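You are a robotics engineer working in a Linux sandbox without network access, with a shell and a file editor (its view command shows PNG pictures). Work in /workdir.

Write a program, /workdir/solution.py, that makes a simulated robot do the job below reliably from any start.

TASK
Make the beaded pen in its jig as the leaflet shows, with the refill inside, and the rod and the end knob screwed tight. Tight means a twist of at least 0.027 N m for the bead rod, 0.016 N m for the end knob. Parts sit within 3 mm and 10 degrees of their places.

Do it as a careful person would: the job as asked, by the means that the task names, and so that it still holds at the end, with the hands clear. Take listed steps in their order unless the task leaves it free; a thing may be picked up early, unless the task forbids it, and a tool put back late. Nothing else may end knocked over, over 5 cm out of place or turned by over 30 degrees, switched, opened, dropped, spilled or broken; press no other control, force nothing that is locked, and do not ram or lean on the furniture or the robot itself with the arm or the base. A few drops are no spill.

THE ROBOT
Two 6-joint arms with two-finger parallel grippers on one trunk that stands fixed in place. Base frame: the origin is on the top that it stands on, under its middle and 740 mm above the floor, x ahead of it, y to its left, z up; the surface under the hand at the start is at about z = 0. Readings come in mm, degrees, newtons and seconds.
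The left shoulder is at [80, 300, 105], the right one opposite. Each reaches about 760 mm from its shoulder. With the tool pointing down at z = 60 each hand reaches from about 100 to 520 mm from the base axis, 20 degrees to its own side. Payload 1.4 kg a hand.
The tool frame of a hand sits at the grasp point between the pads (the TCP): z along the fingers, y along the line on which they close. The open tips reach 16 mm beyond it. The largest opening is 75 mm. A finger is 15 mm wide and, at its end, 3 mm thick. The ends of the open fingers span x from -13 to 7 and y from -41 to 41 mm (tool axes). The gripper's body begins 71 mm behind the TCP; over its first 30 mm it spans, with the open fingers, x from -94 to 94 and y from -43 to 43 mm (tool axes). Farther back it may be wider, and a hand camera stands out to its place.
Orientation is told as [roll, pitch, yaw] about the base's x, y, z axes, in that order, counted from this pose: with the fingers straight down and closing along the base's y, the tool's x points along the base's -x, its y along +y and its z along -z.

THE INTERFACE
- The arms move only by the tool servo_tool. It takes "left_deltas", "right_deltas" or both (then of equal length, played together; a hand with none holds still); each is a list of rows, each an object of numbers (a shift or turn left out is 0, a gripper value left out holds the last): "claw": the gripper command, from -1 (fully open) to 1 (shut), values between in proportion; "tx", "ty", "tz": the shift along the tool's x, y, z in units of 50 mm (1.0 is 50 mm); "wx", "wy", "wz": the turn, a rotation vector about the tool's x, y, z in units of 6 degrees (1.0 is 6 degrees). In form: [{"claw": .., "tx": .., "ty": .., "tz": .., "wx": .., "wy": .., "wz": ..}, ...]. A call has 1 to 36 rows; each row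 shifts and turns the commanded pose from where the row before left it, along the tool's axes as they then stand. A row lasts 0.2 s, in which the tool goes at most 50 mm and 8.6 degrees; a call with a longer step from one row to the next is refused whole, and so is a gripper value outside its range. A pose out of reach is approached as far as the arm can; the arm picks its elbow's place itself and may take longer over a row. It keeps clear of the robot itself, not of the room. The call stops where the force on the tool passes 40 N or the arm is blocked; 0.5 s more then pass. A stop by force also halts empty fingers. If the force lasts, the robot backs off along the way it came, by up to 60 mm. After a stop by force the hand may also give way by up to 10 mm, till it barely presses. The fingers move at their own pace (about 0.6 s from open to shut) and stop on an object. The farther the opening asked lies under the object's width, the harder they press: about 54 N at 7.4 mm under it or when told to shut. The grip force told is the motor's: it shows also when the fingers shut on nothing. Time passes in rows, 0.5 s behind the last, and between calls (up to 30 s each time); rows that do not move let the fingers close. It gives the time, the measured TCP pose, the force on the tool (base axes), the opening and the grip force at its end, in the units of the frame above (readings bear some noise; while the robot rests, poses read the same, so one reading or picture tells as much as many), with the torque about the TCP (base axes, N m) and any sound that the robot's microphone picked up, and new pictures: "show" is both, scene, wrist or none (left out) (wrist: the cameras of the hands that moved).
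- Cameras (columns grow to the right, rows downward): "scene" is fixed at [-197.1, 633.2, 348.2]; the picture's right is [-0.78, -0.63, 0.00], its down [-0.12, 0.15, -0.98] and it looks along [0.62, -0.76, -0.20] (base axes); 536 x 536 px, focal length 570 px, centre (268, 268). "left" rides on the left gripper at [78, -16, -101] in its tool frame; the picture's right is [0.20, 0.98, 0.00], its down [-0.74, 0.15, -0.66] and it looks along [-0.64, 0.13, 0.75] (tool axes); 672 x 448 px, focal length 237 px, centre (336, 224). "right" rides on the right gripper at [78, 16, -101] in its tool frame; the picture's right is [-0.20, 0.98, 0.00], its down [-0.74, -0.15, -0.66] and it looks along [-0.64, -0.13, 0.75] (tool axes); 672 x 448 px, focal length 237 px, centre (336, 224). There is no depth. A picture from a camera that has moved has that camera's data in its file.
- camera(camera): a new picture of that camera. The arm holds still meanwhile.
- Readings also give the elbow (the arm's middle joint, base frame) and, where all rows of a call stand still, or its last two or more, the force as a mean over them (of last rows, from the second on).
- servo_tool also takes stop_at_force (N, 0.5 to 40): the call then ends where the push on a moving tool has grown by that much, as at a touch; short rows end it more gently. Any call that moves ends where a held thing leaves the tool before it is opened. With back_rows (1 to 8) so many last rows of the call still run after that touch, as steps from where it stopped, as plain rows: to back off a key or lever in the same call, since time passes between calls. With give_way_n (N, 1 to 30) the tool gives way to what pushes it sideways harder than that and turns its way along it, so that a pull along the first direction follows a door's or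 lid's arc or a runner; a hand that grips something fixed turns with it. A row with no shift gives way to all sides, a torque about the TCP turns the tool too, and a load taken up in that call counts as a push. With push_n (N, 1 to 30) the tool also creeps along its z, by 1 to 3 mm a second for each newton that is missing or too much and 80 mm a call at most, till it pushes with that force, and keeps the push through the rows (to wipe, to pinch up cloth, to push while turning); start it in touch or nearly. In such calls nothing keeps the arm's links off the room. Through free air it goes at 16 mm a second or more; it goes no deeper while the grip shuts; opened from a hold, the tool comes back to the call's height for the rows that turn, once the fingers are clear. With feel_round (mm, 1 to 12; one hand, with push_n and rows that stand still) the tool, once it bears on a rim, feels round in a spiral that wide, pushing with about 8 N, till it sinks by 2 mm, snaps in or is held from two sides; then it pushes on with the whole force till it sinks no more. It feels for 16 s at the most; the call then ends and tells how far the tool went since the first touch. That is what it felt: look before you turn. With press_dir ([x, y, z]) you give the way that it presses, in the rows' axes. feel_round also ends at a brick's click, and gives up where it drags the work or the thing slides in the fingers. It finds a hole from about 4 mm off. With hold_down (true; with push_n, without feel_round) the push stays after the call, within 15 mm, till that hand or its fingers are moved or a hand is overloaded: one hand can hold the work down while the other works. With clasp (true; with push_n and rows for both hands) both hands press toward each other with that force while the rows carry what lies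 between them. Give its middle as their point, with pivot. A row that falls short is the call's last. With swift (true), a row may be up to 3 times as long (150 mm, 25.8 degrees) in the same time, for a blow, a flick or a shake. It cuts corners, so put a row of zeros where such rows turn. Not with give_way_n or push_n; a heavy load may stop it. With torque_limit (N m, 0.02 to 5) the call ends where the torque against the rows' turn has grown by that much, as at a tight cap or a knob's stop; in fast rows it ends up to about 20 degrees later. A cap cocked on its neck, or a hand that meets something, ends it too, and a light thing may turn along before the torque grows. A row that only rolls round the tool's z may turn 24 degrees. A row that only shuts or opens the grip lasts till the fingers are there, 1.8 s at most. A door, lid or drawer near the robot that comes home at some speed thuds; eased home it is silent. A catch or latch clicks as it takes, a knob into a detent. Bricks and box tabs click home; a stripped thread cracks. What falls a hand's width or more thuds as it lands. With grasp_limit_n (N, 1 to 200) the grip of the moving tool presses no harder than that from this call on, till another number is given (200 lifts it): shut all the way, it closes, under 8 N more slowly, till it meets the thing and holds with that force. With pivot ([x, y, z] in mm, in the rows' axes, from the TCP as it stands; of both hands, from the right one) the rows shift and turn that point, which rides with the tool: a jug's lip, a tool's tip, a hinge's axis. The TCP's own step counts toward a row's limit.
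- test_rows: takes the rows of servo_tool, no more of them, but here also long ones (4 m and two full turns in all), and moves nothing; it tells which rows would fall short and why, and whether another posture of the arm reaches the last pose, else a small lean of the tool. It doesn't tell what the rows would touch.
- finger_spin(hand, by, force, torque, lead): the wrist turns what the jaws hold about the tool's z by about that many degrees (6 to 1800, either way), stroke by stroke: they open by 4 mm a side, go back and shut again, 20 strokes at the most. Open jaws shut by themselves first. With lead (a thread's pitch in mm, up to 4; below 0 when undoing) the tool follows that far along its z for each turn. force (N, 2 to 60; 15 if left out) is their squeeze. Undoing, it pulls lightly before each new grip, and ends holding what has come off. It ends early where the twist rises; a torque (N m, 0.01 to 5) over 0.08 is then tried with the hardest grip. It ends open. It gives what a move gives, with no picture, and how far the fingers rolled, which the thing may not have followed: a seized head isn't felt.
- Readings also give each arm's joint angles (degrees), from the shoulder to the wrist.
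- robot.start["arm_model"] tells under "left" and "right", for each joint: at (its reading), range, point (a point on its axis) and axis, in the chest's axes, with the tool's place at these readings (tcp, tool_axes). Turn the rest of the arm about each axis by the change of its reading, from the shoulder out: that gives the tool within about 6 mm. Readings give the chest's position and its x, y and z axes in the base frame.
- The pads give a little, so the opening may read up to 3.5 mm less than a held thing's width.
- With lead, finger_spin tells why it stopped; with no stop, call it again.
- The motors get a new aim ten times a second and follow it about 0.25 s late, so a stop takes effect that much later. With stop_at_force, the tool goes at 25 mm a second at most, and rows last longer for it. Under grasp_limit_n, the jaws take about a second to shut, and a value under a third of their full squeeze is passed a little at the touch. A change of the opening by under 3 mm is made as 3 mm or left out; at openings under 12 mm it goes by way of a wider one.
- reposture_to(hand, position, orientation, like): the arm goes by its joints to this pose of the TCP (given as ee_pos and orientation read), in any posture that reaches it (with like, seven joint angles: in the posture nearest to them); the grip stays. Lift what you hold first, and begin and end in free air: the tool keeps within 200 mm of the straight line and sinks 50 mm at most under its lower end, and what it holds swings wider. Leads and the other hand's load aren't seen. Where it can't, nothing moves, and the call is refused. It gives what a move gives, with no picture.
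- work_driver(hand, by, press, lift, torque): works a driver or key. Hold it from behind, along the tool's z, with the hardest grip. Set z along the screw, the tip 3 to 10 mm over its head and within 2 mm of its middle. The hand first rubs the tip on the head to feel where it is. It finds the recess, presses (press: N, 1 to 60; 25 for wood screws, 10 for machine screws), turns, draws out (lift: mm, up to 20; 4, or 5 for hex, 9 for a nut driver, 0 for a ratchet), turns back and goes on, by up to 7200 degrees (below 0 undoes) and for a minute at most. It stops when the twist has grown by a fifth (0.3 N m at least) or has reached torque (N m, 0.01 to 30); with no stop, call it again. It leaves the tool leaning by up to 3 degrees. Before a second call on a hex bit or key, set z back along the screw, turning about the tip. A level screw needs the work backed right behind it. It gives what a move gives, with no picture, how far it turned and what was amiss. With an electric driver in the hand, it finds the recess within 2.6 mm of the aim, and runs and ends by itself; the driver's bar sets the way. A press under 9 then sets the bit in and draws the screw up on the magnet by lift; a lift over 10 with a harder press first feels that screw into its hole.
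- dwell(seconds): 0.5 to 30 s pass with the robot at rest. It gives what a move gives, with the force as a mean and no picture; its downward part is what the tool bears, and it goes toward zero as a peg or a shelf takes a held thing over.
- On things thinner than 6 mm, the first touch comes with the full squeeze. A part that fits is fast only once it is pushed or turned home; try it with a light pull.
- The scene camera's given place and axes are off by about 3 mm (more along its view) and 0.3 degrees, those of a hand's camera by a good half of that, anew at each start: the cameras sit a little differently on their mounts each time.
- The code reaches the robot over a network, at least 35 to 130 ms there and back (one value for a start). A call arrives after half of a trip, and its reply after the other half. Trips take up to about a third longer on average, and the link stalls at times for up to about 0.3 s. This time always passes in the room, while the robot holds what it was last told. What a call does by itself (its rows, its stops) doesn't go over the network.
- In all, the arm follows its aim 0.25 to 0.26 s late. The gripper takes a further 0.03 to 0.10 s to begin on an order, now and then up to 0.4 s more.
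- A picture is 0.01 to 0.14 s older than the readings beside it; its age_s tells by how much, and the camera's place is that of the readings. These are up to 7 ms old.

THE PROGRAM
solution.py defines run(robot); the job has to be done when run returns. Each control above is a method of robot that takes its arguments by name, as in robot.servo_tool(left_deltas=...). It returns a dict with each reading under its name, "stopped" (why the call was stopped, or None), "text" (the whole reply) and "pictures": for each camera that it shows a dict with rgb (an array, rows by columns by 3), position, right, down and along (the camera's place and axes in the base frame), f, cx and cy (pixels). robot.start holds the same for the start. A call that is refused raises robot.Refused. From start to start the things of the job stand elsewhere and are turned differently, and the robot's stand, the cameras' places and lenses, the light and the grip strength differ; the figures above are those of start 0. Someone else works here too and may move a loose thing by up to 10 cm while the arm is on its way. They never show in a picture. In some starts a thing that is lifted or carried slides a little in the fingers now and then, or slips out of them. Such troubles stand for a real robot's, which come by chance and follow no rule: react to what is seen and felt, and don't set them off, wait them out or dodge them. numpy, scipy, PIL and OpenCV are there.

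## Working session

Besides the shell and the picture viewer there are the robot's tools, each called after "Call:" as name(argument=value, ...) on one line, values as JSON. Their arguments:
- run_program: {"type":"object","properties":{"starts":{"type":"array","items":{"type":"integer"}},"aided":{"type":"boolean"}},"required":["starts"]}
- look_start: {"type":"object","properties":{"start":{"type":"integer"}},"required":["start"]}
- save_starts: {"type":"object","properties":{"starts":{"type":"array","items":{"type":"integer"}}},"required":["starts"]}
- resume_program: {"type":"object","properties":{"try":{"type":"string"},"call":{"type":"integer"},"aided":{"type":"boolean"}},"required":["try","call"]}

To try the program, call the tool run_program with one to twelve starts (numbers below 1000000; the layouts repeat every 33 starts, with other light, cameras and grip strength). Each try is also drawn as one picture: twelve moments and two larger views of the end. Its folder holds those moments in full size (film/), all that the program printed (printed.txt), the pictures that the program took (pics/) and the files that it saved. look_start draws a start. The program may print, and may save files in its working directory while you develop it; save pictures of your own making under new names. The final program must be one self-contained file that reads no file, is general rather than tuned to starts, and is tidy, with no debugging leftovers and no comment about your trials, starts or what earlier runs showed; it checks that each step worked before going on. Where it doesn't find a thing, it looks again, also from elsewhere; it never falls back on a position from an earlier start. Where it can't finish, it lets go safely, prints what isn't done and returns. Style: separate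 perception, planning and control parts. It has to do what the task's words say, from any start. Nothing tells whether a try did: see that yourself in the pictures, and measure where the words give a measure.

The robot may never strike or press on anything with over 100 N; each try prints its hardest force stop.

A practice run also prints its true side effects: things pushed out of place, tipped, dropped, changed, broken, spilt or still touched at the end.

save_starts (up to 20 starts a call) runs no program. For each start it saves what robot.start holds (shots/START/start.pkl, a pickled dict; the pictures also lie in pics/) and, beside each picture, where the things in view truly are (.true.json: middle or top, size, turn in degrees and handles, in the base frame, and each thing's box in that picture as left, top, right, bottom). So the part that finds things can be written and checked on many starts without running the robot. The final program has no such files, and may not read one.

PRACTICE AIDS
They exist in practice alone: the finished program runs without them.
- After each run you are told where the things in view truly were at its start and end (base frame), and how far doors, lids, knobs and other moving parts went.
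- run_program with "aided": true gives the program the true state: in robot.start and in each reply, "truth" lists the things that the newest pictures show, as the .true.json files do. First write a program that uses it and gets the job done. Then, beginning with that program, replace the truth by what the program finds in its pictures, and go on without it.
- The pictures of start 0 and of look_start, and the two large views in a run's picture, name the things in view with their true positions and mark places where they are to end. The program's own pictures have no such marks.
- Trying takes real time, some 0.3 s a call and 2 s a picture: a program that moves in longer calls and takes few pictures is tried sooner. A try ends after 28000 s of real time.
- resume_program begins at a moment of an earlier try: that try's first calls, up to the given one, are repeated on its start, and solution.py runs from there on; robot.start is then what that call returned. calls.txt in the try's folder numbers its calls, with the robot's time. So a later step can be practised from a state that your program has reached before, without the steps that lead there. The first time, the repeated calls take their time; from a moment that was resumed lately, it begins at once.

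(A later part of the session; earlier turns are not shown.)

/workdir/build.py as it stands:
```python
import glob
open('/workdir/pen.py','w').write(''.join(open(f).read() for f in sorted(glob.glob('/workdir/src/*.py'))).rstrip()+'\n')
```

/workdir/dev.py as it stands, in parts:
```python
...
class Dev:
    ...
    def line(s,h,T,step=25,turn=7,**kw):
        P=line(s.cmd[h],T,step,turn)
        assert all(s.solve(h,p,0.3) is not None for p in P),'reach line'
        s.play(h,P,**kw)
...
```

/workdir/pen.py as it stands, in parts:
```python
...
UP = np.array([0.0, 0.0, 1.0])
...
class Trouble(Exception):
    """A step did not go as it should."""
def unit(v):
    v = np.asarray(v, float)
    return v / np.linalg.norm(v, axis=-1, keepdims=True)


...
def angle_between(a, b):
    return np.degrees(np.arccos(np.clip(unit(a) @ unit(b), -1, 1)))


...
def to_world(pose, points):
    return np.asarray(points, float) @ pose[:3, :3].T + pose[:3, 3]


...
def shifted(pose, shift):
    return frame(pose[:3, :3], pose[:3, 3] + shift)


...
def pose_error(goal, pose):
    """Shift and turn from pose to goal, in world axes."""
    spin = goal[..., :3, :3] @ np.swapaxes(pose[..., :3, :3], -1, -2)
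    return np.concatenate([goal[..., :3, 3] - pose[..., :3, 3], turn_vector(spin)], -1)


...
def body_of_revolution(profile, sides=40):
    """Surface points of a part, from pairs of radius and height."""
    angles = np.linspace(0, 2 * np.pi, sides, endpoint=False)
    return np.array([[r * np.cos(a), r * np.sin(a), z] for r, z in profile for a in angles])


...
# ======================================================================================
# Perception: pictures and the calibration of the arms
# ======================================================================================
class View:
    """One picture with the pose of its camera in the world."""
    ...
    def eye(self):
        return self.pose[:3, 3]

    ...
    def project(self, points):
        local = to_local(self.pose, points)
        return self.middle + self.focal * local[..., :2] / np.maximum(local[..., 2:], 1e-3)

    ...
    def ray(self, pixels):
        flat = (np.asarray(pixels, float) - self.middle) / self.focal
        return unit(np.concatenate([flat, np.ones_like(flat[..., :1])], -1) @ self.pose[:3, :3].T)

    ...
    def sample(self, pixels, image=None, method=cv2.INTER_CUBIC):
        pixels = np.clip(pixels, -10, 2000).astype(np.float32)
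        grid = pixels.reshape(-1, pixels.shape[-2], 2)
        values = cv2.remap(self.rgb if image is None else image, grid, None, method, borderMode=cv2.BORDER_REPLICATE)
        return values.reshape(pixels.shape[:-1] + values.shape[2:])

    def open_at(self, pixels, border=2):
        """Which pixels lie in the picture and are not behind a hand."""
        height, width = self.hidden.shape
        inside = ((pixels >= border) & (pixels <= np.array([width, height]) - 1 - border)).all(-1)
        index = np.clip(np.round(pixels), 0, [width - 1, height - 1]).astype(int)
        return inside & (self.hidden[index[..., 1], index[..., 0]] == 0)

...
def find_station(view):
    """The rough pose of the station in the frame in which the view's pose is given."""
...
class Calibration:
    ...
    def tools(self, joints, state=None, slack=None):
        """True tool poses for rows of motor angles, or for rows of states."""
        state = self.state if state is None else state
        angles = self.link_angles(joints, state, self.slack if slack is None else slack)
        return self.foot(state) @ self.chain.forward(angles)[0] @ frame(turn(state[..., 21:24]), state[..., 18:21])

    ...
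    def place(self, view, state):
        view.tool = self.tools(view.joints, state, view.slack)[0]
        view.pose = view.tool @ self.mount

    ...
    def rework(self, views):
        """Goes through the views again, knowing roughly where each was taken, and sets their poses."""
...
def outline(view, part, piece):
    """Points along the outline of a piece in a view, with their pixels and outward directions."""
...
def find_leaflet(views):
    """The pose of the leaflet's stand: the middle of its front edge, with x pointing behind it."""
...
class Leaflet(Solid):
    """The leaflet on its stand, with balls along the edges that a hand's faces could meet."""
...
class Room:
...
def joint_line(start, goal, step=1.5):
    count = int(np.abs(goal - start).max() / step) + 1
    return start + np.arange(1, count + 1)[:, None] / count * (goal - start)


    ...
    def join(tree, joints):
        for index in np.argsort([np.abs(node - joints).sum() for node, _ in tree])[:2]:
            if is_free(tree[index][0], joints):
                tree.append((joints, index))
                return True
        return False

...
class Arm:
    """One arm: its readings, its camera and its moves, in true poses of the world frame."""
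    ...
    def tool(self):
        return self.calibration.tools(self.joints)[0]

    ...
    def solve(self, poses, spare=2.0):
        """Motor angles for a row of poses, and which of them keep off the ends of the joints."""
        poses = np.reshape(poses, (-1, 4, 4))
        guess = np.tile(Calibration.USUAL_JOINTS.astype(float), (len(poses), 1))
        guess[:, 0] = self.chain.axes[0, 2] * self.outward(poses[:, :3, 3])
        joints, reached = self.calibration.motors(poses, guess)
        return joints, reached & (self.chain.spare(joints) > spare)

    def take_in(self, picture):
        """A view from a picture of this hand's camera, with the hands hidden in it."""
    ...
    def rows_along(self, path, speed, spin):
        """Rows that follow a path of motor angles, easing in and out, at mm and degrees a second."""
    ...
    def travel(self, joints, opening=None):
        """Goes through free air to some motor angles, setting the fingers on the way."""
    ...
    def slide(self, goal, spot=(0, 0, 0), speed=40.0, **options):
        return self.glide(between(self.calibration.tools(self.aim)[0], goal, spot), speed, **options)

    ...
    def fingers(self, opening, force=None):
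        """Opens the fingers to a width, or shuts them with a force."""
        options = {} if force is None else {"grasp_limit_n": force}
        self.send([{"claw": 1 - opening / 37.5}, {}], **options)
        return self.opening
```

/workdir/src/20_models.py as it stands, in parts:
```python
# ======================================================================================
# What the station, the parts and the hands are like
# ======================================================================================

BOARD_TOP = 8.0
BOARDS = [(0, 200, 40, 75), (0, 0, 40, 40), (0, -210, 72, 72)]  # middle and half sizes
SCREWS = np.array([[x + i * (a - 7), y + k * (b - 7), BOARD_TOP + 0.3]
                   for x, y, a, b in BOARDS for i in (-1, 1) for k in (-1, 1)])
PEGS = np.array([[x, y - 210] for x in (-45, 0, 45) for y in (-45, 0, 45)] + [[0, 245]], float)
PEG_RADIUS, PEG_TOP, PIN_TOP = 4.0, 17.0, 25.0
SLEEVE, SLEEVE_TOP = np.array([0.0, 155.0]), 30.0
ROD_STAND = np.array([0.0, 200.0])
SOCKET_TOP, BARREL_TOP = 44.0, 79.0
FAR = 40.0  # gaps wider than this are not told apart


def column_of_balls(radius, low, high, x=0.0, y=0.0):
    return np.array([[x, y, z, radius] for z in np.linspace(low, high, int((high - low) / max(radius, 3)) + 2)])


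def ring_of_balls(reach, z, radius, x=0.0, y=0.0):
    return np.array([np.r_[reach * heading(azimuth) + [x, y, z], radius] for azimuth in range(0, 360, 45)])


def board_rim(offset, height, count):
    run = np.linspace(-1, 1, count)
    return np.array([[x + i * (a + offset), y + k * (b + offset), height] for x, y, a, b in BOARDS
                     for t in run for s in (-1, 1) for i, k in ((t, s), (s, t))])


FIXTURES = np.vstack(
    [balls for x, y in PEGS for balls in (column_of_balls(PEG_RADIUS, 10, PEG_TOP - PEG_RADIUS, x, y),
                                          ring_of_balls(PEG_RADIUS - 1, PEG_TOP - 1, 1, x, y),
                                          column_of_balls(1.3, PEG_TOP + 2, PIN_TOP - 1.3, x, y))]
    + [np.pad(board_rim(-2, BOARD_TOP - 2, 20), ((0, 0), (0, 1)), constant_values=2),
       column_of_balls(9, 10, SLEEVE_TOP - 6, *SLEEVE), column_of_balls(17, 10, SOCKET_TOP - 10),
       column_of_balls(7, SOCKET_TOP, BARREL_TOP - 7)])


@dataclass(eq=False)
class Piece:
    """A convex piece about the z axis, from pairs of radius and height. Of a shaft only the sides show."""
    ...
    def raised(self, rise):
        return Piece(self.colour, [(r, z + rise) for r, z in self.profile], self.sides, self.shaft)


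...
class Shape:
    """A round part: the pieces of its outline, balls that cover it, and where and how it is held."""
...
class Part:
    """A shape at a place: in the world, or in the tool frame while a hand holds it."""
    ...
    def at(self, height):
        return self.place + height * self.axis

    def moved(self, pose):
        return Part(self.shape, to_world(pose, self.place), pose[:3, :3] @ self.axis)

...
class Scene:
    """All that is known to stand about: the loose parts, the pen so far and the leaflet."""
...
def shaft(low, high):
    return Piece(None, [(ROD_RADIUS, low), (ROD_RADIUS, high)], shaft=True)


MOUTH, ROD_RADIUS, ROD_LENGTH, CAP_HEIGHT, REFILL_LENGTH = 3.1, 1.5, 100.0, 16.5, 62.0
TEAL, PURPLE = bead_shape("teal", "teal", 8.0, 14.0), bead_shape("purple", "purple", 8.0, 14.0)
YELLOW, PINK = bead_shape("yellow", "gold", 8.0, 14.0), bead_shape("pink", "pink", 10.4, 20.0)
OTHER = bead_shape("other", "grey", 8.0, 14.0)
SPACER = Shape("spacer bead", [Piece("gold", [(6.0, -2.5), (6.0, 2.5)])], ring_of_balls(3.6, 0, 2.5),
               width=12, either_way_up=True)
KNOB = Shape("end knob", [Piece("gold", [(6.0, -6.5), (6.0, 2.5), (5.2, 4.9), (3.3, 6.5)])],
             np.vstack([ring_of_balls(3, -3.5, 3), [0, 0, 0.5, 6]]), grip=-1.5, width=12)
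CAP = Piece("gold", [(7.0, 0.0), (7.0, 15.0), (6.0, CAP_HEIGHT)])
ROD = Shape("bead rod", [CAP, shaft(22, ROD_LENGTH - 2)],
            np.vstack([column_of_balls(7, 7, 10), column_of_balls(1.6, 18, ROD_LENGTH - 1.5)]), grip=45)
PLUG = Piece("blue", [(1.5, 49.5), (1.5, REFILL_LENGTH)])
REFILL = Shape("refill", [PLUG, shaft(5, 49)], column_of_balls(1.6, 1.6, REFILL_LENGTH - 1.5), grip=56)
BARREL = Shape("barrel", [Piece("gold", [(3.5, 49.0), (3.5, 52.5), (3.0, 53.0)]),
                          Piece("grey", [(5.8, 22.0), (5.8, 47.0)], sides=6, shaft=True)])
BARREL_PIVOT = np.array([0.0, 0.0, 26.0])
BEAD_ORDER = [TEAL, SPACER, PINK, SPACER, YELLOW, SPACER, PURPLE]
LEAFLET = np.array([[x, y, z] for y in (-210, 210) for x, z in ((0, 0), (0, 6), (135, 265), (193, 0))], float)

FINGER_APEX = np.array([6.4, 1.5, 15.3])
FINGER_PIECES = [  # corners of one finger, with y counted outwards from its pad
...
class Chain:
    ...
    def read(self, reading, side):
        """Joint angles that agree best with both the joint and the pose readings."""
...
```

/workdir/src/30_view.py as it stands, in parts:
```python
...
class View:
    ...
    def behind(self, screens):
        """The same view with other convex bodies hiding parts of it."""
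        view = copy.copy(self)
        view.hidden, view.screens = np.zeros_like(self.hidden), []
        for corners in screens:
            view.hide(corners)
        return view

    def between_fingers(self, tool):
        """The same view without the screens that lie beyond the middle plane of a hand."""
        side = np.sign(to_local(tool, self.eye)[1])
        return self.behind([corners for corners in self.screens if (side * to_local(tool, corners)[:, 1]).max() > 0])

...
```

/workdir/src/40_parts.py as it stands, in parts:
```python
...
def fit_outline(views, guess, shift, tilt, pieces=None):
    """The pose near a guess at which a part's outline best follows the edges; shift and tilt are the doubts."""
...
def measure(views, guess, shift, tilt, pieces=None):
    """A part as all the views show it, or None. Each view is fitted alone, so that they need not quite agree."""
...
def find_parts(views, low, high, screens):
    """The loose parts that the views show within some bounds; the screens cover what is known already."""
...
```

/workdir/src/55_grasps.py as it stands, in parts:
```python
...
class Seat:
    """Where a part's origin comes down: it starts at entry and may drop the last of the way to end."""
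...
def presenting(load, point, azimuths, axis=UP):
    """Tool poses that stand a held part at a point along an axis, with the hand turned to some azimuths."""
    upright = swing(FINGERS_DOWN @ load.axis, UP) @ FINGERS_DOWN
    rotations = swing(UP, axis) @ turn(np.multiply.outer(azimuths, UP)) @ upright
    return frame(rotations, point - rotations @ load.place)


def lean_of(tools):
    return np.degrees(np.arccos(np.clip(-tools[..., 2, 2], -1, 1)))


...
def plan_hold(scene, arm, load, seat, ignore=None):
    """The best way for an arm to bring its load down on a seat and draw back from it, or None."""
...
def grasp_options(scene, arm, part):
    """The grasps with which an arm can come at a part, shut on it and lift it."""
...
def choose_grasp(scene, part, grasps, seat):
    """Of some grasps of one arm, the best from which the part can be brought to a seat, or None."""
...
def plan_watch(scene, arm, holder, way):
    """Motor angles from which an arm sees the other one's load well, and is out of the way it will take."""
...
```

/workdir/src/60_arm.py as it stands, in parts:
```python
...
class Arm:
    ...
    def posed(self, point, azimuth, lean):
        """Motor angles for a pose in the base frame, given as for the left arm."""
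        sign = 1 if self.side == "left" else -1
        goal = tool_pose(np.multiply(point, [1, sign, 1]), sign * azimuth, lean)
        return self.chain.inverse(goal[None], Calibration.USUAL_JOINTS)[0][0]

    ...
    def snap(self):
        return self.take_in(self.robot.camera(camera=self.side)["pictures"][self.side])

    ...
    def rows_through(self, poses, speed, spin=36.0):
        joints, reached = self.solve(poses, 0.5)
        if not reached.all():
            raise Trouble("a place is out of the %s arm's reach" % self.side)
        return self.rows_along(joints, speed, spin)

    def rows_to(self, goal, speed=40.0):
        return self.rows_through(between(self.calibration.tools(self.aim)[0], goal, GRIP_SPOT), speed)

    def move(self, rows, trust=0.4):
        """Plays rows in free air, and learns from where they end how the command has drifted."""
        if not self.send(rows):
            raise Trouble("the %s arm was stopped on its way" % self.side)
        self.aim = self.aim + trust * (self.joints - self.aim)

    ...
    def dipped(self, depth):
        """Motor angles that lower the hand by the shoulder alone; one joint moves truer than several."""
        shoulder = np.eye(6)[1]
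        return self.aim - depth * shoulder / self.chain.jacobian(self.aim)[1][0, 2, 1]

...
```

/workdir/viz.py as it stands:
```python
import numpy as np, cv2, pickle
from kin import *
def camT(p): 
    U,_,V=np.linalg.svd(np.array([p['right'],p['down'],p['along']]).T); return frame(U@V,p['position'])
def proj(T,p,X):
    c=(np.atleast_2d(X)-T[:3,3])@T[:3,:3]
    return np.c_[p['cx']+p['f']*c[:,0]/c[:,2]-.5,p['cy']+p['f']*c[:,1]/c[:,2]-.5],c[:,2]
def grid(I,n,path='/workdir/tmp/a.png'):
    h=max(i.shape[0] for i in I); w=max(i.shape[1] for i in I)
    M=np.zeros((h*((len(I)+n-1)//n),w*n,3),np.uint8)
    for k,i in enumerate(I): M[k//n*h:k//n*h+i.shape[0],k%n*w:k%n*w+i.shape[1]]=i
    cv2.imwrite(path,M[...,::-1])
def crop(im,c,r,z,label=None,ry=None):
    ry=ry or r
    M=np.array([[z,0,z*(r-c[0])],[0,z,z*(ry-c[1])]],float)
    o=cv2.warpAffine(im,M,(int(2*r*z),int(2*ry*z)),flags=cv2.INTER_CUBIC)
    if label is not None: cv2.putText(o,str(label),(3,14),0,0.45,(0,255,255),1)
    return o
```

```bash
cd /workdir && python3 - <<'E'
def sub(path, old, new, count=1):
    s=open(path).read(); assert s.count(old)>=1,(path,old); open(path,'w').write(s.replace(old,new,count))
sub('src/20_models.py','''BARREL = Shape("barrel", [Piece("gold", [(3.5, 49.0), (3.5, 52.5), (3.0, 53.0)]),
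                          Piece("grey", [(5.8, 22.0), (5.8, 47.0)], sides=6, shaft=True)])
BARREL_PIVOT = np.array([0.0, 0.0, 26.0])
''','''NECK = Piece("gold", [(3.5, 74.8), (3.5, BARREL_TOP - 0.4), (3.1, BARREL_TOP)])
BARREL_PIVOT = np.array([0.0, 0.0, 26.0])  # the barrel sits loosely in its jig and rocks about this point
REFILL_SEAT, ROD_SEAT = 23.0, 74.5
ROD_TOP = ROD_SEAT + ROD_LENGTH
''')
sub('src/20_models.py','''FINGER_APEX = np''','''
def pen_with(stack, axis=UP):
    """The pen as one part, from the shapes on the barrel and the heights of their origins."""
    pieces = [NECK] + [piece.raised(height) for shape, height in stack for piece in shape.pieces]
    balls = np.vstack([[0, 0, 75, 4]] + [shape.balls + [0, 0, height, 0] for shape, height in stack])
    shape = Shape("pen", [piece.raised(-BARREL_PIVOT[2]) for piece in pieces], balls - np.r_[BARREL_PIVOT, 0])
    return Part(shape, BARREL_PIVOT, axis)


FINGER_APEX = np''')
sub('src/20_models.py','''       column_of_balls(7, SOCKET_TOP, BARREL_TOP - 7)])''','''       column_of_balls(7, SOCKET_TOP, BARREL_TOP - 9)])''')
open('src/70_job.py','w').write('''# ======================================================================================
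# Control: the job
# ======================================================================================

REST = ((220, 330, 180), 0, 10)  # poses in the base frame, as for the left arm: place, azimuth and lean
FIRST_RISE = ((375, 300, 150), 0, 3)
SURVEY = [((220, 230, 195), -25, 10), ((310, 330, 170), -70, 10), ((250, 120, 180), -45, 12),
          ((165, 110, 160), -10, 0), ((320, 70, 175), -15, 22), ((330, 310, 170), 5, 18), ((170, 330, 150), 10, 0)]
CARRY_FORCE = 10.0
ENTRY_GAP = 2.5  # how far above the pen a part is lined up


class Job:
    def __init__(self, robot):
        self.robot, self.scene = robot, Scene()
        self.arms = [Arm(robot, side, self.scene) for side in ("left", "right")]
        self.arms[0].other, self.arms[1].other = self.arms[::-1]
        self.stack, self.views = [], []
        self.scene.pen = pen_with(self.stack)

    # ---- finding things

    def survey(self):
        """Calibrates both arms on the boards, and finds the leaflet and the loose parts."""
        for arm in self.arms:
            arm.take_in(self.robot.start["pictures"][arm.side])
            arm.move(sum((arm.rows_along(joint_line(arm.aim, arm.posed(*pose)), 120)
                          for pose in (FIRST_RISE, SURVEY[0])), []))
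        for arm in self.arms:
            views = []
            for pose in SURVEY:
                arm.move(arm.rows_along(joint_line(arm.aim, arm.posed(*pose)), 190))
                if not any(view.screws for view in views):
                    arm.calibration.placement = np.eye(4)
                    arm.calibration.placement = np.linalg.inv(find_station(arm.snap()))
                views.append(arm.look())
            arm.move(arm.rows_along(joint_line(arm.aim, arm.posed(*REST)), 190))
            arm.calibration.rework(views)
            if sum(view.screws for view in views) < 12:
                raise Trouble("the %s camera does not find the boards" % arm.side)
            self.views += [view for view in views if view.screws]
        self.scene.leaflet = Leaflet(find_leaflet(self.views))
        self.scene.parts = [Part(ROD, np.r_[ROD_STAND, BOARD_TOP]), Part(REFILL, np.r_[SLEEVE, BOARD_TOP])]
        left, right = (arm.foot[:2] for arm in self.arms)
        self.scene.parts += self.parts_within(self.views, right + [0, -180], left + [540, 180])

    def parts_within(self, views, low, high):
        screens = [self.scene.leaflet.corners, body_of_revolution([(8, 40), (8, BARREL_TOP + 3)], 8)]
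        screens += [body_of_revolution([(70, 0), (60, 110)], 12) + arm.foot * [1, 1, 0] for arm in self.arms]
        screens += [part.place + part.shape.pieces[0].points for part in self.scene.parts if part.shape is ROD]
        return find_parts(views, low, high, screens)

    # ---- handling

    def rest(self, arm):
        joints = arm.posed(*REST)
        if np.abs(arm.joints - joints).max() > 3:
            arm.travel(joints)

    def plan_pick(self, shape, seat):
        """The part of some shape that is best taken to a seat, and the grasp for it."""
        plans = [(choose_grasp(self.scene, part, grasp_options(self.scene, arm, part), seat), part)
                 for part in self.scene.parts if part.shape is shape for arm in self.arms]
        return max((plan for plan in plans if plan[0]), key=lambda plan: plan[0].score, default=(None, None))

    def pick(self, grasp, part):
        """Looks at a part from close by, takes it and lifts it."""
        arm, back = grasp.arm, -grasp.tool[:3, 2]
        self.rest(arm.other)
        arm.travel(arm.solve(shifted(grasp.tool, HOVER * back))[0][0], max(grasp.opening, 30))
        seen = measure([arm.look()], part, [2.5, 2.5, 0.2], 0)
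        if seen is None:
            raise Trouble("the %s is not where it was" % part.shape.name)
        goal = shifted(grasp.tool, (seen.place - part.place) * [1, 1, 0])
        part.place = seen.place
        arm.fingers(grasp.opening)
        arm.slide(shifted(goal, 8 * back), 60)
        arm.settle(goal, GRIP_SPOT, 6 * back, [0.9, 0.9, 0.8])
        arm.fingers(0, CARRY_FORCE)
        view = arm.look()
        seen = measure([view.between_fingers(arm.tool)], part, [1.5, 1.5, 0.2], 0) or part
        load = seen.moved(np.linalg.inv(arm.tool))
        arm.load = Part(part.shape, load.place, load.axis * np.sign(load.axis @ grasp.load.axis))
        self.scene.parts.remove(part)
        arm.slide(shifted(arm.tool, 40 * UP), 50)
        return arm

    def on_pen(self, height):
        return self.scene.pen.at(height - BARREL_PIVOT[2])

    def sight(self, arm, marks):
        """Measures the load and the top of the pen, known by some pieces, with both cameras."""
        views = [arm.look(), arm.other.look()]
        shape = arm.load.shape
        load = measure([view.between_fingers(arm.tool) for view in views], arm.load.moved(arm.tool),
                       2.0, 0 if shape.is_ball else 3)
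        if load is None:
            raise Trouble("the %s does not show in the fingers" % shape.name)
        arm.load = load.moved(np.linalg.inv(arm.tool))
        covered = [to_world(load.pose, piece.points) for piece in shape.pieces]
        pen = measure([view.behind(view.screens + covered) for view in views], self.scene.pen, 0.2, 1.5,
                      [piece.raised(-BARREL_PIVOT[2]) for piece in marks])
        if pen is None:
            raise Trouble("the top of the pen does not show")
        self.scene.pen = pen

    def line_up(self, arm, seat, top, marks):
        """Brings the load's foot just above the top of the pen; tells how it is held there."""
        hold = plan_hold(self.scene, arm, arm.load, seat)
        if hold is None:
            raise Trouble("the %s cannot be brought to the pen as it is held" % arm.load.shape.name)
        foot = arm.load.shape.foot
        arm.travel(arm.solve(presenting(arm.load, self.on_pen(top + 12 - foot), hold.azimuth))[0][0])
        watch = plan_watch(self.scene, arm.other, arm, seat.end - seat.entry + hold.short * UP)
        if watch is None:
            raise Trouble("the other hand finds no place to watch from")
        arm.other.travel(watch)
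        for attempt in range(4):
            self.sight(arm, marks)
            spot = arm.load.at(foot)
            lowered = arm.calibration.tools(arm.dipped(ENTRY_GAP))[0]
            drift = (to_world(lowered, spot) - to_world(arm.calibration.tools(arm.aim)[0], spot)) * [1, 1, 0]
            goal = presenting(arm.load, self.on_pen(top) + (ENTRY_GAP - foot) * UP - drift, hold.azimuth)
            miss = to_world(goal, spot) - to_world(arm.tool, spot)
            if np.linalg.norm(miss / [0.7, 0.7, 1.5]) < 1 + 0.2 * attempt:
                break
            arm.settle(goal, spot, 5 * UP, [0.5, 0.5, 1.2])
        return hold
''')
E
python3 build.py
cat > lab.py <<'E'
"""dev helpers around pen.py"""
import sys,os,pickle,time,glob; sys.path.insert(0,'/workdir')
import pen
from pen import *
np.set_printoptions(precision=2,suppress=True,linewidth=220)
SHAPES={s.name:s for s in (TEAL,PURPLE,PINK,YELLOW,OTHER,SPACER,KNOB,ROD,REFILL)}
def _shape(n): return SHAPES[n]
Shape.__reduce_ex__=lambda s,p:(_shape,(s.name,)) if SHAPES.get(s.name) is s else object.__reduce_ex__(s,p)
def _vget(v):
    d=dict(v.__dict__); d['rgb']=v.rgb.astype(np.uint8); d['hidden']=np.packbits(v.hidden); return d
def _vset(v,d):
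    v.__dict__.update(d); v.rgb=v.rgb.astype(np.float32); v.hidden=np.unpackbits(d['hidden']).reshape(v.rgb.shape[:2])
def _vcopy(v):
    w=View.__new__(View); w.__dict__.update(v.__dict__); return w
View.__getstate__=_vget; View.__setstate__=_vset; View.__copy__=_vcopy
class Tap:
    """counts calls, keeps the truth"""
    def __init__(s,robot):
        s._r=robot; s.start=dict(robot.start); s.Refused=robot.Refused; s.n=0; s.truth=robot.start.get('truth'); s.last=robot.start; s.O=None
        rod=[t for t in things(s.truth) if t['name']=='bead rod']
        if rod: s.O=np.round((np.array(rod[0]['centre'])*[1,1,0]-[0,200,0])/10)*10
    def __getattr__(s,k):
        if k.startswith('_'): raise AttributeError(k)
        f=getattr(s._r,k)
        def g(**kw):
            r=f(**kw); s.n+=1
            if r.get('truth'): s.truth=r['truth']
            if k!='camera':
                s.last=r
                odd=[l for l in r['text'].split('\n') if not l.startswith(('t:','left_','right_','chest ','left joints allow','right joints allow'))]
                if odd or r.get('stopped'): print('   [%d %s] %s %s'%(s.n,k,r.get('stopped'),' | '.join(odd)[:300]))
            return r
        return g
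    def __getstate__(s): return {'n':s.n,'truth':s.truth,'O':s.O,'start0':{k:v for k,v in s.__dict__.get('start',{}).items() if k!='pictures'}}
    def __setstate__(s,d): s.__dict__.update(d)
def things(t):
    if isinstance(t,dict):
        if 'things' in t: return t['things']
        return [x for v in t.values() for x in things(v)]
    return list(t or [])
KEEP=[True]
_look=Arm.look
def look(s):
    T=s.tool; v=_look(s); v.side=s.side; v.load=s.load; v.other=(s.other.tool,s.other.opening,s.other.load); v.opening=s.opening; v.pen=s.scene.pen; v.n=s.robot.n; v.truth=s.robot.truth; v.O=s.robot.O
    v.jump=pose_error(v.tool,T)
    if KEEP[0]:
        os.makedirs('views',exist_ok=True); pickle.dump(v,open('views/%03d_%s.pkl'%(s.robot.n,s.side[0]),'wb'))
    return v
Arm.look=look
def rundir(run): return glob.glob('/workdir/runs/%s*'%run)[0]
def load_view(p): return pickle.load(open(p,'rb'))
def views(run,pat=''): return [load_view(p) for p in sorted(glob.glob(rundir(run)+'/views/%s*.pkl'%pat))]
def rect(v,c,w,h,res=12,axis=UP,lines=5,label='',parts=()):
    """picture on the plane through c that holds axis and faces the camera"""
    c=np.array(c,float); n=v.eye-c; u=unit(np.cross(axis,n))
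    X,Z=np.meshgrid(np.arange(-w,w,1/res),np.arange(h,-h,-1/res))
    im=np.clip(v.sample(v.project(c+X[...,None]*u+Z[...,None]*axis))*1.3,0,255).astype(np.uint8).copy()
    nn=np.cross(u,axis)
    for part in parts:
        for pc in part.shape.pieces:
            P,px,_=outline(v,part,pc); r=v.ray(px); q=v.eye+r*(((c-v.eye)@nn)/(r@nn))[:,None]-c
            for a,o in zip(q,v.open_at(px)): cv2.circle(im,(int((a@u+w)*res),int((h-a@axis)*res)),0,(0,255,0) if o else (255,0,0),-1)
    if lines:
      for x in range(-(w//lines)*lines,w,lines): cv2.line(im,(int((x+w)*res),0),(int((x+w)*res),8 if x else 20),(0,255,255),1)
      for z in range(int(np.ceil((c[2]-h)/lines))*lines,int(c[2]+h),lines):
        y=int((h-(z-c[2]))*res); cv2.line(im,(0,y),(12,y),(0,255,255),1); cv2.putText(im,str(z),(14,y+4),0,0.4,(0,255,255),1)
    cv2.putText(im,label+' el%.0f'%(90-angle_between(n,UP)),(40,34),0,0.45,(255,255,255),1)
    return im
def tr(R,*names):
    print('   TRUE',' | '.join('%s %s y%d t%d'%(t['name'],(np.array(t['centre'])-R.O).astype(int),t['yaw'],t['tilt']) for t in things(R.truth) if any(n in t['name'] for n in names)))
def save(job,*x):
    pickle.dump((job,)+x,open('state_%d.pkl'%job.robot.n,'wb')); print('state',job.robot.n)
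def restore(robot,run,n):
    x=pickle.load(open(rundir(run)+'/state_%d.pkl'%n,'rb')); R=x[0].robot; R._r=robot
    if robot: R.start=robot.start; R.Refused=robot.Refused; R.last=robot.start
    return x
_send=Arm.send
VERB=[1.5]
def send(self,rows,**o):
    aim=self.aim; ok=_send(self,rows,**o); d=self.joints-aim
    if np.abs(d).max()>VERB[0]: print('   [%d] %s off aim'%(self.robot.n,self.side),d,'rows',len(rows),'F',self.reading[self.side+'_ft_force'])
    return ok
Arm.send=send
_settle=Arm.settle
def settle(s,*a,**k):
    n=s.robot.n; m=_settle(s,*a,**k); print('   settle x%d'%(s.robot.n-n),m); return m
Arm.settle=settle
_sight=Job.sight
def sight(s,arm,marks):
    l0=arm.load; _sight(s,arm,marks); l=arm.load.moved(arm.tool); f=l.at(l.shape.foot); p=s.on_pen(f[2])
    print('   [%d] sight inhand'%s.robot.n,arm.load.place-l0.place,'%.1fdeg'%angle_between(arm.load.axis,l0.axis),'foot',f,'off',(f-p)[:2],'pen tilt %.1f'%angle_between(s.scene.pen.axis,UP))
Job.sight=sight
E
cat > solution.py <<'E'
import sys; sys.path.insert(0,'/workdir')
from lab import *
def run(robot):
    R=Tap(robot); job=Job(R); job.survey()
    print([(p.shape.name[:4],p.place.round().astype(int).tolist()) for p in job.scene.parts]); save(job)
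    seat=Seat(np.array([0,0,82.]),np.array([0,0,REFILL_SEAT]),drop=20)
    g,part=job.plan_pick(REFILL,seat); print(g.arm.side,g.score,lean_of(g.tool),g.opening)
    arm=job.pick(g,part)
    hold=job.line_up(arm,seat,BARREL_TOP,[NECK]); print(hold)
    arm.send(arm.rows_along(arm.dipped(7),15))
    arm.slide(presenting(arm.load,seat.end+hold.short*UP,hold.azimuth),30); 
    arm.fingers(14); arm.load=None; arm.slide(shifted(arm.tool,-45*arm.tool[:3,2]),60)
    job.stack.append((REFILL,REFILL_SEAT)); job.scene.pen=pen_with(job.stack,job.scene.pen.axis); arm.other.look(); tr(R,'refill')
    save(job)
    seat=Seat(np.array([0,0,88.]),np.array([0,0,ROD_SEAT]),twist=30)
    g,part=job.plan_pick(ROD,seat); print(g.arm.side,g.score,lean_of(g.tool),g.opening)
    arm=job.pick(g,part)
    hold=job.line_up(arm,seat,85,[NECK,PLUG.raised(REFILL_SEAT)]); print(hold); tr(R,'rod','barrel')
    save(job,arm,hold)
E
python3 -c "import lab"
```

```text
(no output)
```

Call:
run_program(starts=[3], aided=true)

```text
start 3: the program ran to its end; ended at 100 s after 77 calls; force stops 0; side effects: pen rod is still touched; picture: runs/017_start3/film.png
truly, at the start (base frame, mm): ink refill middle [289.0, 155.0, 39.0], turned -90.0 degrees; teal bead middle [387.0, -246.0, 7.0], turned 90.0 degrees; pink bead middle [188.0, 22.0, 10.0], turned 12.0 degrees; yellow bead middle [375.0, -306.0, 7.0], turned -126.0 degrees; bead rod middle [290.0, 200.0, 58.0], turned -90.0 degrees; end knob middle [358.0, 138.0, 7.0], turned -141.0 degrees; white bead middle [335.0, -255.0, 24.0], turned -90.0 degrees; orange bead middle [290.0, -210.0, 24.0], turned -90.0 degrees; leaflet middle [551.0, 105.0, 133.0], turned -102.0 degrees; pen barrel middle [290.0, 0.0, 44.0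], turned -90.0 degrees
truly, at the end (base frame, mm): teal bead middle [387.0, -246.0, 7.0], turned 90.0 degrees; spacer bead middle [261.0, -169.0, 11.0], turned -97.0 degrees; pink bead middle [188.0, 22.0, 10.0], turned 12.0 degrees; spacer bead middle [261.0, -246.0, 11.0], turned -91.0 degrees; yellow bead middle [375.0, -306.0, 7.0], turned -126.0 degrees; spacer bead middle [257.0, -214.0, 11.0], turned -87.0 degrees; purple bead middle [176.0, -130.0, 7.0], turned 48.0 degrees; bead rod middle [288.0, 1.0, 137.0], turned -121.0 degrees; end knob middle [358.0, 138.0, 7.0], turned -141.0 degrees; pen barrel middle [290.0, 0.0, 44.0], turned -90.0 degrees; orange bead middle [290.0, -210.0, 24.0], turned -90.0 degrees; leaflet middle [551.0, 105.0, 133.0], turned -102.0 degrees; white bead middle [335.0, -255.0, 24.0], turned -90.0 degrees
[('bead', [0, 200, 8]), ('refi', [0, 155, 8]), ('teal', [97, -246, 8]), ('yell', [85, -306, 8]), ('purp', [-114, -130, 7]), ('spac', [-29, -246, 11]), ('othe', [45, -255, 25]), ('othe', [0, -210, 25]), ('end ', [68, 138, 7]), ('spac', [-29, -169, 11]), ('spac', [-33, -215, 11]), ('pink', [-102, 22, 10])]
state 34
left 7.608361292887791 24.99999999999999 15.0
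   settle x2 [ 0.16  0.66 -0.49]
   [47] sight inhand [-1.03 -0.33 -0.42] 2.0deg foot [ 2.16  0.97 92.01] off [2.34 0.41] pen tilt 0.5
   settle x5 [ 0.47 -0.18  0.84]
   [54] sight inhand [-0.61  0.06 -0.59] 1.0deg foot [-0.21  0.68 80.79] off [0.03 0.27] pen tilt 0.5
Hold(score=np.float64(1.6468500685708924), azimuth=np.float64(-51.258160216448815), short=np.float64(7.375))
   TRUE ink refill [-1  0 54] y-106 t0
state 59
left 8.09895988907249 24.99999999999999 15.0
   settle x1 [ 0.34 -0.29 -0.12]
   [72] sight inhand [ 0.28 -0.26 -0.51] 1.3deg foot [-0.51  1.07 99.09] off [0.38 0.71] pen tilt 0.7
   settle x3 [ 0.36 -0.16 -0.58]
   [77] sight inhand [-0.05  0.1   0.3 ] 0.8deg foot [-0.82  0.61 87.44] off [-0.42  0.16] pen tilt 0.6
Hold(score=np.float64(1.9529815558842414), azimuth=np.float64(-51.236399428424285), short=np.float64(0.0))
   TRUE bead rod [ -2   1 137] y-121 t1 | pen barrel [ 0  0 44] y-90 t0
state 77
```

```bash
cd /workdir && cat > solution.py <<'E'
import sys; sys.path.insert(0,'/workdir')
from lab import *
def run(robot):
    job,arm,hold=restore(robot,'017',77); R=job.robot
    job.rest(arm.other)
    def cap():
        v=arm.look(); m=measure([v],Part(ROD,np.array([0,0,77.])),[0.3,0.3,2.5],0,[CAP]); tr(R,'rod'); print('cap',m and m.place,'tool',to_world(arm.tool,load.place),'open',arm.opening,arm.reading['left_grip_force'],arm.reading['left_wrist_torque'],arm.reading['left_ft_force'])
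    load=arm.load; az=hold.azimuth
    arm.send(arm.rows_along(arm.dipped(7),15)); cap()
    arm.send(arm.rows_to(presenting(load,np.array([0,0,77.]),az),10)); cap()
    arm.send(arm.rows_to(presenting(load,np.array([0,0,74.]),az),10)); cap()
    def arc(a,b,z): return presenting(load,np.array([0,0,z]),az+np.linspace(a,b,int(abs(a-b)/3)+1))
    arm.send(arm.rows_through(arc(0,-45,74),100)); cap()
    for k in range(8):
        arm.fingers(12); arm.move(arm.rows_through(arc(-45,45,76),100))
        arm.fingers(0,10); arm.send(arm.rows_through(arc(45,-45,75),100)); cap()
    save(job,arm,hold)
E
```

```text
(no output)
```

Call:
resume_program(try="017_start3", call=77, aided=true)

```text
start 3: the program ran to its end; ended at 191 s after 49 calls; force stops 0; side effects: pen rod is still touched; picture: runs/018_start3/film.png
truly, at the start (base frame, mm): ink refill middle [289.0, 155.0, 39.0], turned -90.0 degrees; teal bead middle [387.0, -246.0, 7.0], turned 90.0 degrees; pink bead middle [188.0, 22.0, 10.0], turned 12.0 degrees; yellow bead middle [375.0, -306.0, 7.0], turned -126.0 degrees; bead rod middle [290.0, 200.0, 58.0], turned -90.0 degrees; end knob middle [358.0, 138.0, 7.0], turned -141.0 degrees; white bead middle [335.0, -255.0, 24.0], turned -90.0 degrees; orange bead middle [290.0, -210.0, 24.0], turned -90.0 degrees; leaflet middle [551.0, 105.0, 133.0], turned -102.0 degrees; pen barrel middle [290.0, 0.0, 44.0], turned -90.0 degrees
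truly, at the end (base frame, mm): teal bead middle [387.0, -246.0, 7.0], turned 90.0 degrees; spacer bead middle [261.0, -169.0, 11.0], turned -97.0 degrees; pink bead middle [188.0, 22.0, 10.0], turned 12.0 degrees; spacer bead middle [261.0, -246.0, 11.0], turned -91.0 degrees; yellow bead middle [375.0, -306.0, 7.0], turned -126.0 degrees; spacer bead middle [257.0, -214.0, 11.0], turned -87.0 degrees; purple bead middle [176.0, -130.0, 7.0], turned 48.0 degrees; bead rod middle [289.0, 1.0, 125.0], turned -136.0 degrees; end knob middle [358.0, 138.0, 7.0], turned -141.0 degrees; pen barrel middle [290.0, 0.0, 44.0], turned -94.0 degrees; white bead middle [335.0, -255.0, 24.0], turned -90.0 degrees; orange bead middle [290.0, -210.0, 24.0], turned -90.0 degrees; leaflet middle [551.0, 105.0, 133.0], turned -102.0 degrees
   TRUE bead rod [ -2   1 132] y-121 t1
cap [ 0.31  0.16 80.72] tool [-0.59  1.26 82.39] open 1.9 30.2 [0.02, 0.0, 0.0] [-1.1, 0.6, -0.4]
   TRUE bead rod [ -2   0 126] y-121 t1
cap [-0.33 -0.57 75.54] tool [-0.8  -0.19 76.36] open 1.9 29.5 [0.05, -0.01, 0.0] [1.6, -2.2, 2.3]
   TRUE bead rod [ -2   1 126] y-121 t1
cap [-0.09 -0.32 75.35] tool [-0.54  0.08 76.24] open 1.9 30.0 [0.01, 0.01, -0.04] [0.3, 0.2, 1.3]
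   TRUE bead rod [ -1   2 126] y-166 t1
cap [-0.3  -0.15 75.49] tool [-0.34  0.39 76.28] open 1.9 30.0 [0.04, 0.02, 0.01] [-0.5, 0.5, 0.3]
   TRUE bead rod [ -1   0 126] y104 t1
cap [-0.58 -0.19 75.78] tool [-0.8  -1.83 77.99] open 2.3 13.3 [0.0, -0.05, 0.02] [-2.2, 1.1, 0.8]
   TRUE bead rod [ -1   1 126] y18 t1
cap [-0.34 -0.17 75.47] tool [-0.53 -1.95 75.31] open 2.3 6.2 [0.0, 0.01, 0.0] [-0.4, 0.5, -0.5]
   TRUE bead rod [  0   0 126] y-71 t0
cap [-0.19 -0.18 75.51] tool [-0.21 -0.9  75.77] open 2.3 12.0 [0.0, -0.06, 0.05] [-2.3, 2.1, -0.5]
   TRUE bead rod [ -1   0 126] y-145 t0
cap [-0.34 -0.19 75.47] tool [-0.29 -1.83 76.17] open 2.7 8.4 [-0.01, 0.03, -0.04] [-0.5, 0.7, 0.0]
   TRUE bead rod [ -1   1 125] y128 t1
cap [-0.42 -0.18 75.04] tool [-0.51 -1.65 76.04] open 2.3 12.9 [-0.03, 0.02, 0.04] [-2.8, 0.7, 0.2]
   TRUE bead rod [ -1   0 125] y43 t1
cap [-0.62 -0.2  75.23] tool [-0.82 -2.37 75.5 ] open 2.7 6.7 [0.02, -0.02, 0.03] [-1.0, 0.9, 0.0]
   TRUE bead rod [ -1   1 125] y-46 t1
cap [-0.57 -0.15 74.45] tool [-0.83 -1.39 76.16] open 2.3 21.1 [0.05, 0.02, -0.01] [-0.3, 0.0, 1.4]
   TRUE bead rod [ -1   1 125] y-136 t1
cap [-0.33 -0.16 74.47] tool [-0.48 -1.32 74.68] open 2.3 11.2 [-0.01, -0.01, 0.02] [-1.8, 1.1, -0.1]
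state 126
```

```bash
cd /workdir && tail -3 runs/018_start3/calls.txt | cut -c1-200; ls runs/018_start3; cat > solution.py <<'E'
import sys; sys.path.insert(0,'/workdir')
from lab import *
def run(robot):
    job,arm,hold=restore(robot,'018',126); R=job.robot
    def cap():
        v=arm.look(); m=measure([v],Part(ROD,np.array([0,0,75.])),[0.3,0.3,2.5],0,[CAP]); t={t['name']:t for t in things(R.truth)}; print('yaw',t['bead rod']['yaw'],t.get('pen barrel',{}).get('yaw'),'cap',m and m.place[2].round(2),'open',arm.opening,arm.reading['left_grip_force'],arm.reading['left_wrist_torque'])
    load=arm.load; az=hold.azimuth
    def arc(a,b,z): return presenting(load,np.array([0,0,z]),az+np.linspace(a,b,int(abs(a-b)/3)+1))
    for k,f in enumerate([10]*10+[20,20,30,30,45,45,200,200]):
        arm.fingers(12); arm.move(arm.rows_through(arc(-45,45,75),100))
        arm.fingers(0,f); print(f,arm.reading['left_grip_force'],end=' '); arm.send(arm.rows_through(arc(45,-45,74.5),100)); cap()
    arm.fingers(14); arm.slide(shifted(arm.tool,-45*arm.tool[:3,2]),60); arm.load=None
    save(job,arm,hold)
E
```

```text
124 186.9 s servo_tool
125 190.5 s servo_tool
126 190.6 s camera
calls.txt
film
film.png
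pics
printed.txt
solution.py
state_126.pkl
views
```

Call:
resume_program(try="018_start3", call=126, aided=true)

```text
start 3: the program ran to its end; ended at 372 s after 92 calls; force stops 0; side effects: none; picture: runs/019_start3/film.png
truly, at the start (base frame, mm): ink refill middle [289.0, 155.0, 39.0], turned -90.0 degrees; teal bead middle [387.0, -246.0, 7.0], turned 90.0 degrees; pink bead middle [188.0, 22.0, 10.0], turned 12.0 degrees; yellow bead middle [375.0, -306.0, 7.0], turned -126.0 degrees; bead rod middle [290.0, 200.0, 58.0], turned -90.0 degrees; end knob middle [358.0, 138.0, 7.0], turned -141.0 degrees; white bead middle [335.0, -255.0, 24.0], turned -90.0 degrees; orange bead middle [290.0, -210.0, 24.0], turned -90.0 degrees; leaflet middle [551.0, 105.0, 133.0], turned -102.0 degrees; pen barrel middle [290.0, 0.0, 44.0], turned -90.0 degrees
truly, at the end (base frame, mm): teal bead middle [387.0, -246.0, 7.0], turned 90.0 degrees; spacer bead middle [261.0, -169.0, 11.0], turned -97.0 degrees; pink bead middle [188.0, 22.0, 10.0], turned 12.0 degrees; spacer bead middle [261.0, -246.0, 11.0], turned -91.0 degrees; yellow bead middle [375.0, -306.0, 7.0], turned -126.0 degrees; spacer bead middle [257.0, -214.0, 11.0], turned -87.0 degrees; purple bead middle [176.0, -130.0, 7.0], turned 48.0 degrees; bead rod middle [290.0, 0.0, 124.0], turned -127.0 degrees; end knob middle [358.0, 138.0, 7.0], turned -141.0 degrees; pen barrel middle [290.0, 0.0, 44.0], turned -96.0 degrees; white bead middle [335.0, -255.0, 24.0], turned -90.0 degrees; orange bead middle [290.0, -210.0, 24.0], turned -90.0 degrees; leaflet middle [551.0, 105.0, 133.0], turned -102.0 degrees
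10 6.8 yaw 136.0 -94.0 cap 73.93 open 2.3 6.9 [0.01, 0.0, 0.01]
10 11.8 yaw 46.0 -94.0 cap 74.06 open 2.3 12.4 [-0.03, -0.02, 0.01]
10 9.3 yaw -38.0 -95.0 cap 73.74 open 2.3 9.8 [-0.01, -0.02, -0.01]
10 8.3 yaw -102.0 -96.0 cap 73.88 open 2.3 8.1 [-0.01, 0.01, 0.01]
10 11.8 yaw -106.0 -96.0 cap 74.06 open 2.3 13.3 [-0.04, 0.05, 0.01]
10 54.6 yaw -108.0 -97.0 cap 74.01 open 2.3 12.6 [-0.01, 0.05, 0.06]
10 11.9 yaw -108.0 -97.0 cap 74.14 open 2.3 12.3 [-0.06, 0.03, 0.02]
10 6.4 yaw -107.0 -97.0 cap 73.9 open 2.7 7.1 [-0.01, -0.01, 0.04]
10 19.7 yaw -114.0 -97.0 cap 73.88 open 2.3 20.0 [-0.01, 0.01, 0.06]
10 10.8 yaw -113.0 -97.0 cap 73.84 open 2.3 10.3 [-0.01, -0.02, 0.03]
20 22.5 yaw -119.0 -98.0 cap 74.06 open 1.9 22.1 [-0.04, 0.0, 0.03]
20 23.4 yaw -120.0 -98.0 cap 73.94 open 1.9 22.7 [-0.04, 0.02, 0.02]
30 27.5 yaw -130.0 -99.0 cap 74.14 open 1.9 27.8 [-0.07, 0.01, 0.05]
30 27.8 yaw -130.0 -99.0 cap 73.91 open 1.9 27.6 [0.0, 0.02, 0.02]
45 55.5 yaw -135.0 -104.0 cap 74.09 open 1.9 54.9 [-0.1, 0.09, 0.14]
45 55.0 yaw -135.0 -104.0 cap 74.06 open 1.9 55.1 [-0.01, 0.03, 0.13]
200 54.7 yaw -135.0 -104.0 cap 73.96 open 1.9 55.1 [-0.06, -0.01, 0.19]
200 55.6 yaw -135.0 -104.0 cap 74.07 open 1.9 55.2 [-0.06, 0.06, 0.14]
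state 218
```

```bash
cd /workdir
sed -i 's/^REFILL_SEAT, ROD_SEAT = 23.0, 74.5/REFILL_SEAT, ROD_SEAT = 23.0, 74.0/' src/20_models.py && python3 build.py && cat > solution.py <<'E'
import sys; sys.path.insert(0,'/workdir')
from lab import *
def run(robot):
    job,arm,hold=restore(robot,'019',218); R=job.robot
    job.stack.append((ROD,ROD_SEAT)); job.scene.pen=pen_with(job.stack); level=ROD_SEAT+CAP_HEIGHT
    for shape in BEAD_ORDER:
        seat=Seat(UP*(ROD_TOP+ENTRY_GAP-shape.foot),UP*(level+1-shape.foot),drop=40)
        g,part=job.plan_pick(shape,seat); print(shape.name,g.arm.side,'%.1f lean %.0f open %.0f'%(g.score,lean_of(g.tool),g.opening))
        arm=job.pick(g,part); print('   grip',arm.opening,arm.reading[arm.side+'_grip_force'],arm.load.place)
        marks=[shaft(max(level+1,135),ROD_TOP-1)]
        hold=job.line_up(arm,seat,ROD_TOP,marks)
        arm.send(arm.rows_along(arm.dipped(7),15))
        z=max(ROD_TOP-12-shape.foot,seat.end[2]+hold.short)
        arm.send(arm.rows_to(presenting(arm.load,job.on_pen(z),hold.azimuth),20)); print('   z',z,arm.load.moved(arm.tool).place,'short',hold.short)
        arm.other.look()
        arm.send(arm.rows_to(presenting(arm.load,seat.end+hold.short*UP,hold.azimuth),40)); print('   end',arm.load.moved(arm.tool).place)
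        arm.fingers(shape.width+7); arm.load=None; arm.slide(shifted(arm.tool,-50*arm.tool[:3,2]),60)
        job.stack.append((shape,level-shape.foot)); job.scene.pen=pen_with(job.stack); 
        v=arm.look(); m=measure([v],Part(shape,UP*(level-shape.foot)),[1,1,1.5],0); print('   seen',m and m.place,level-shape.foot); tr(R,shape.name)
        level+=shape.height
        save(job,level)
E
```

```text
(no output)
```

Call:
resume_program(try="019_start3", call=218, aided=true)

```text
start 3: the program crashed; ended at 444 s after 50 calls; force stops 0; side effects: pen spacer is still touched; picture: runs/020_start3/film.png
truly, at the start (base frame, mm): ink refill middle [289.0, 155.0, 39.0], turned -90.0 degrees; teal bead middle [387.0, -246.0, 7.0], turned 90.0 degrees; pink bead middle [188.0, 22.0, 10.0], turned 12.0 degrees; yellow bead middle [375.0, -306.0, 7.0], turned -126.0 degrees; bead rod middle [290.0, 200.0, 58.0], turned -90.0 degrees; end knob middle [358.0, 138.0, 7.0], turned -141.0 degrees; white bead middle [335.0, -255.0, 24.0], turned -90.0 degrees; orange bead middle [290.0, -210.0, 24.0], turned -90.0 degrees; leaflet middle [551.0, 105.0, 133.0], turned -102.0 degrees; pen barrel middle [290.0, 0.0, 44.0], turned -90.0 degrees
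truly, at the end (base frame, mm): teal bead middle [290.0, 0.0, 97.0], turned 133.0 degrees; spacer bead middle [261.0, -169.0, 11.0], turned -97.0 degrees; pink bead middle [188.0, 22.0, 10.0], turned 12.0 degrees; spacer bead middle [261.0, -246.0, 11.0], turned -91.0 degrees; yellow bead middle [375.0, -306.0, 7.0], turned -126.0 degrees; spacer bead middle [291.0, 1.0, 186.0], turned -15.0 degrees; purple bead middle [176.0, -130.0, 7.0], turned 48.0 degrees; bead rod middle [290.0, 0.0, 124.0], turned -127.0 degrees; end knob middle [358.0, 138.0, 7.0], turned -141.0 degrees; pen barrel middle [290.0, 0.0, 44.0], turned -96.0 degrees; orange bead middle [290.0, -210.0, 24.0], turned -90.0 degrees; leaflet middle [551.0, 105.0, 133.0], turned -102.0 degrees; white bead middle [335.0, -255.0, 24.0], turned -90.0 degrees
teal bead right 7.5 lean 25 open 28
   settle x2 [ 0.13 -0.33 -0.82]
   grip 14.8 13.6 [2.36 0.39 9.8 ]
   [232] sight inhand [-0.99 -0.13  1.38] 0.0deg foot [  0.57   2.15 185.57] off [1.26 2.66] pen tilt 0.3
   settle x5 [-0.1   0.66 -0.1 ]
   [239] sight inhand [-0.06  0.    0.1 ] 0.0deg foot [ -0.42  -1.83 176.52] off [ 0.1  -1.19] pen tilt 0.3
   settle x5 [-0.03  0.79  0.4 ]
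   [246] sight inhand [-0.04 -0.    0.09] 0.0deg foot [ -1.52  -1.06 176.  ] off [-1.23 -0.5 ] pen tilt 0.3
   z 169.0 [  0.07   0.81 167.56] short 0.0
   end [ 0.33  0.36 99.84]
   seen [-0.08 -0.01 97.07] 97.5
   TRUE teal bead [ 0  0 97] y133 t0
state 253
spacer bead right 8.2 lean 25 open 24
   settle x3 [-0.09  0.86 -0.6 ]
   grip 10.6 12.1 [ 3.1   0.72 14.79]
Traceback (most recent call last):
  File "solution.py", line 11, in run
    hold=job.line_up(arm,seat,ROD_TOP,marks)
  File "/workdir/pen.py", line 1585, in line_up
    self.sight(arm, marks)
    ~~~~~~~~~~^^^^^^^^^^^^
  File "/workdir/lab.py", line 90, in sight
    l0=arm.load; _sight(s,arm,marks); l=arm.load.moved(arm.tool); f=l.at(l.shape.foot); p=s.on_pen(f[2])
                 ~~~~~~^^^^^^^^^^^^^
  File "/workdir/pen.py", line 1564, in sight
    raise Trouble("the %s does not show in the fingers" % shape.name)
pen.Trouble: the spacer bead does not show in the fingers
```

```bash
cd /workdir && ls runs/020_start3/views && cat > tmp/sv.py <<'E'
import sys; sys.path.insert(0,'/workdir')
from lab import *
from viz import grid
def held(v):
    if v.load: return v.load.moved(v.tool),v.tool
    if v.other[2]: return v.other[2].moved(v.other[0]),v.other[0]
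    return None,None
def show(run,ns,w=16,h=20,res=9,cols=5,fit=True):
    I=[]
    for n in ns:
        v=views(run,'%03d'%int(n))[0]; part,tool=held(v)
        u=v.between_fingers(tool); f=fit_outline([u],part,2.0,0 if part.shape.is_ball else 3)
        print(n,v.side,'screws',v.screws,'jump',v.jump[:3],'sup %.2f pts %d'%(f.support,f.points),f.change,'dist %.0f'%np.linalg.norm(v.eye-part.place))
        I.append(rect(u,part.at(part.shape.foot+min(part.shape.height/2,8)),w,h,res,parts=[f.part if fit else part],label=str(n)))
    grid(I,cols)
if __name__=='__main__': show(sys.argv[1],sys.argv[2:])
E
python3 tmp/sv.py 020 227 231 232 238 239 245 246 263 267 268
```

```text
221_r.pkl
227_r.pkl
231_r.pkl
232_l.pkl
238_r.pkl
239_l.pkl
245_r.pkl
246_l.pkl
249_l.pkl
253_r.pkl
256_r.pkl
263_r.pkl
267_r.pkl
268_l.pklTraceback (most recent call last):
  File "/workdir/tmp/sv.py", line 16, in <module>
    if __name__=='__main__': show(sys.argv[1],sys.argv[2:])
                             ~~~~^^^^^^^^^^^^^^^^^^^^^^^^^^
  File "/workdir/tmp/sv.py", line 12, in show
    u=v.between_fingers(tool); f=fit_outline([u],part,2.0,0 if part.shape.is_ball else 3)
  File "/workdir/pen.py", line 418, in between_fingers
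    side = np.sign(to_local(tool, self.eye)[1])
                   ~~~~~~~~^^^^^^^^^^^^^^^^
  File "/workdir/pen.py", line 74, in to_local
    return (np.asarray(points, float) - pose[:3, 3]) @ pose[:3, :3]
                                        ~~~~^^^^^^^
TypeError: 'NoneType' object is not subscriptable
```

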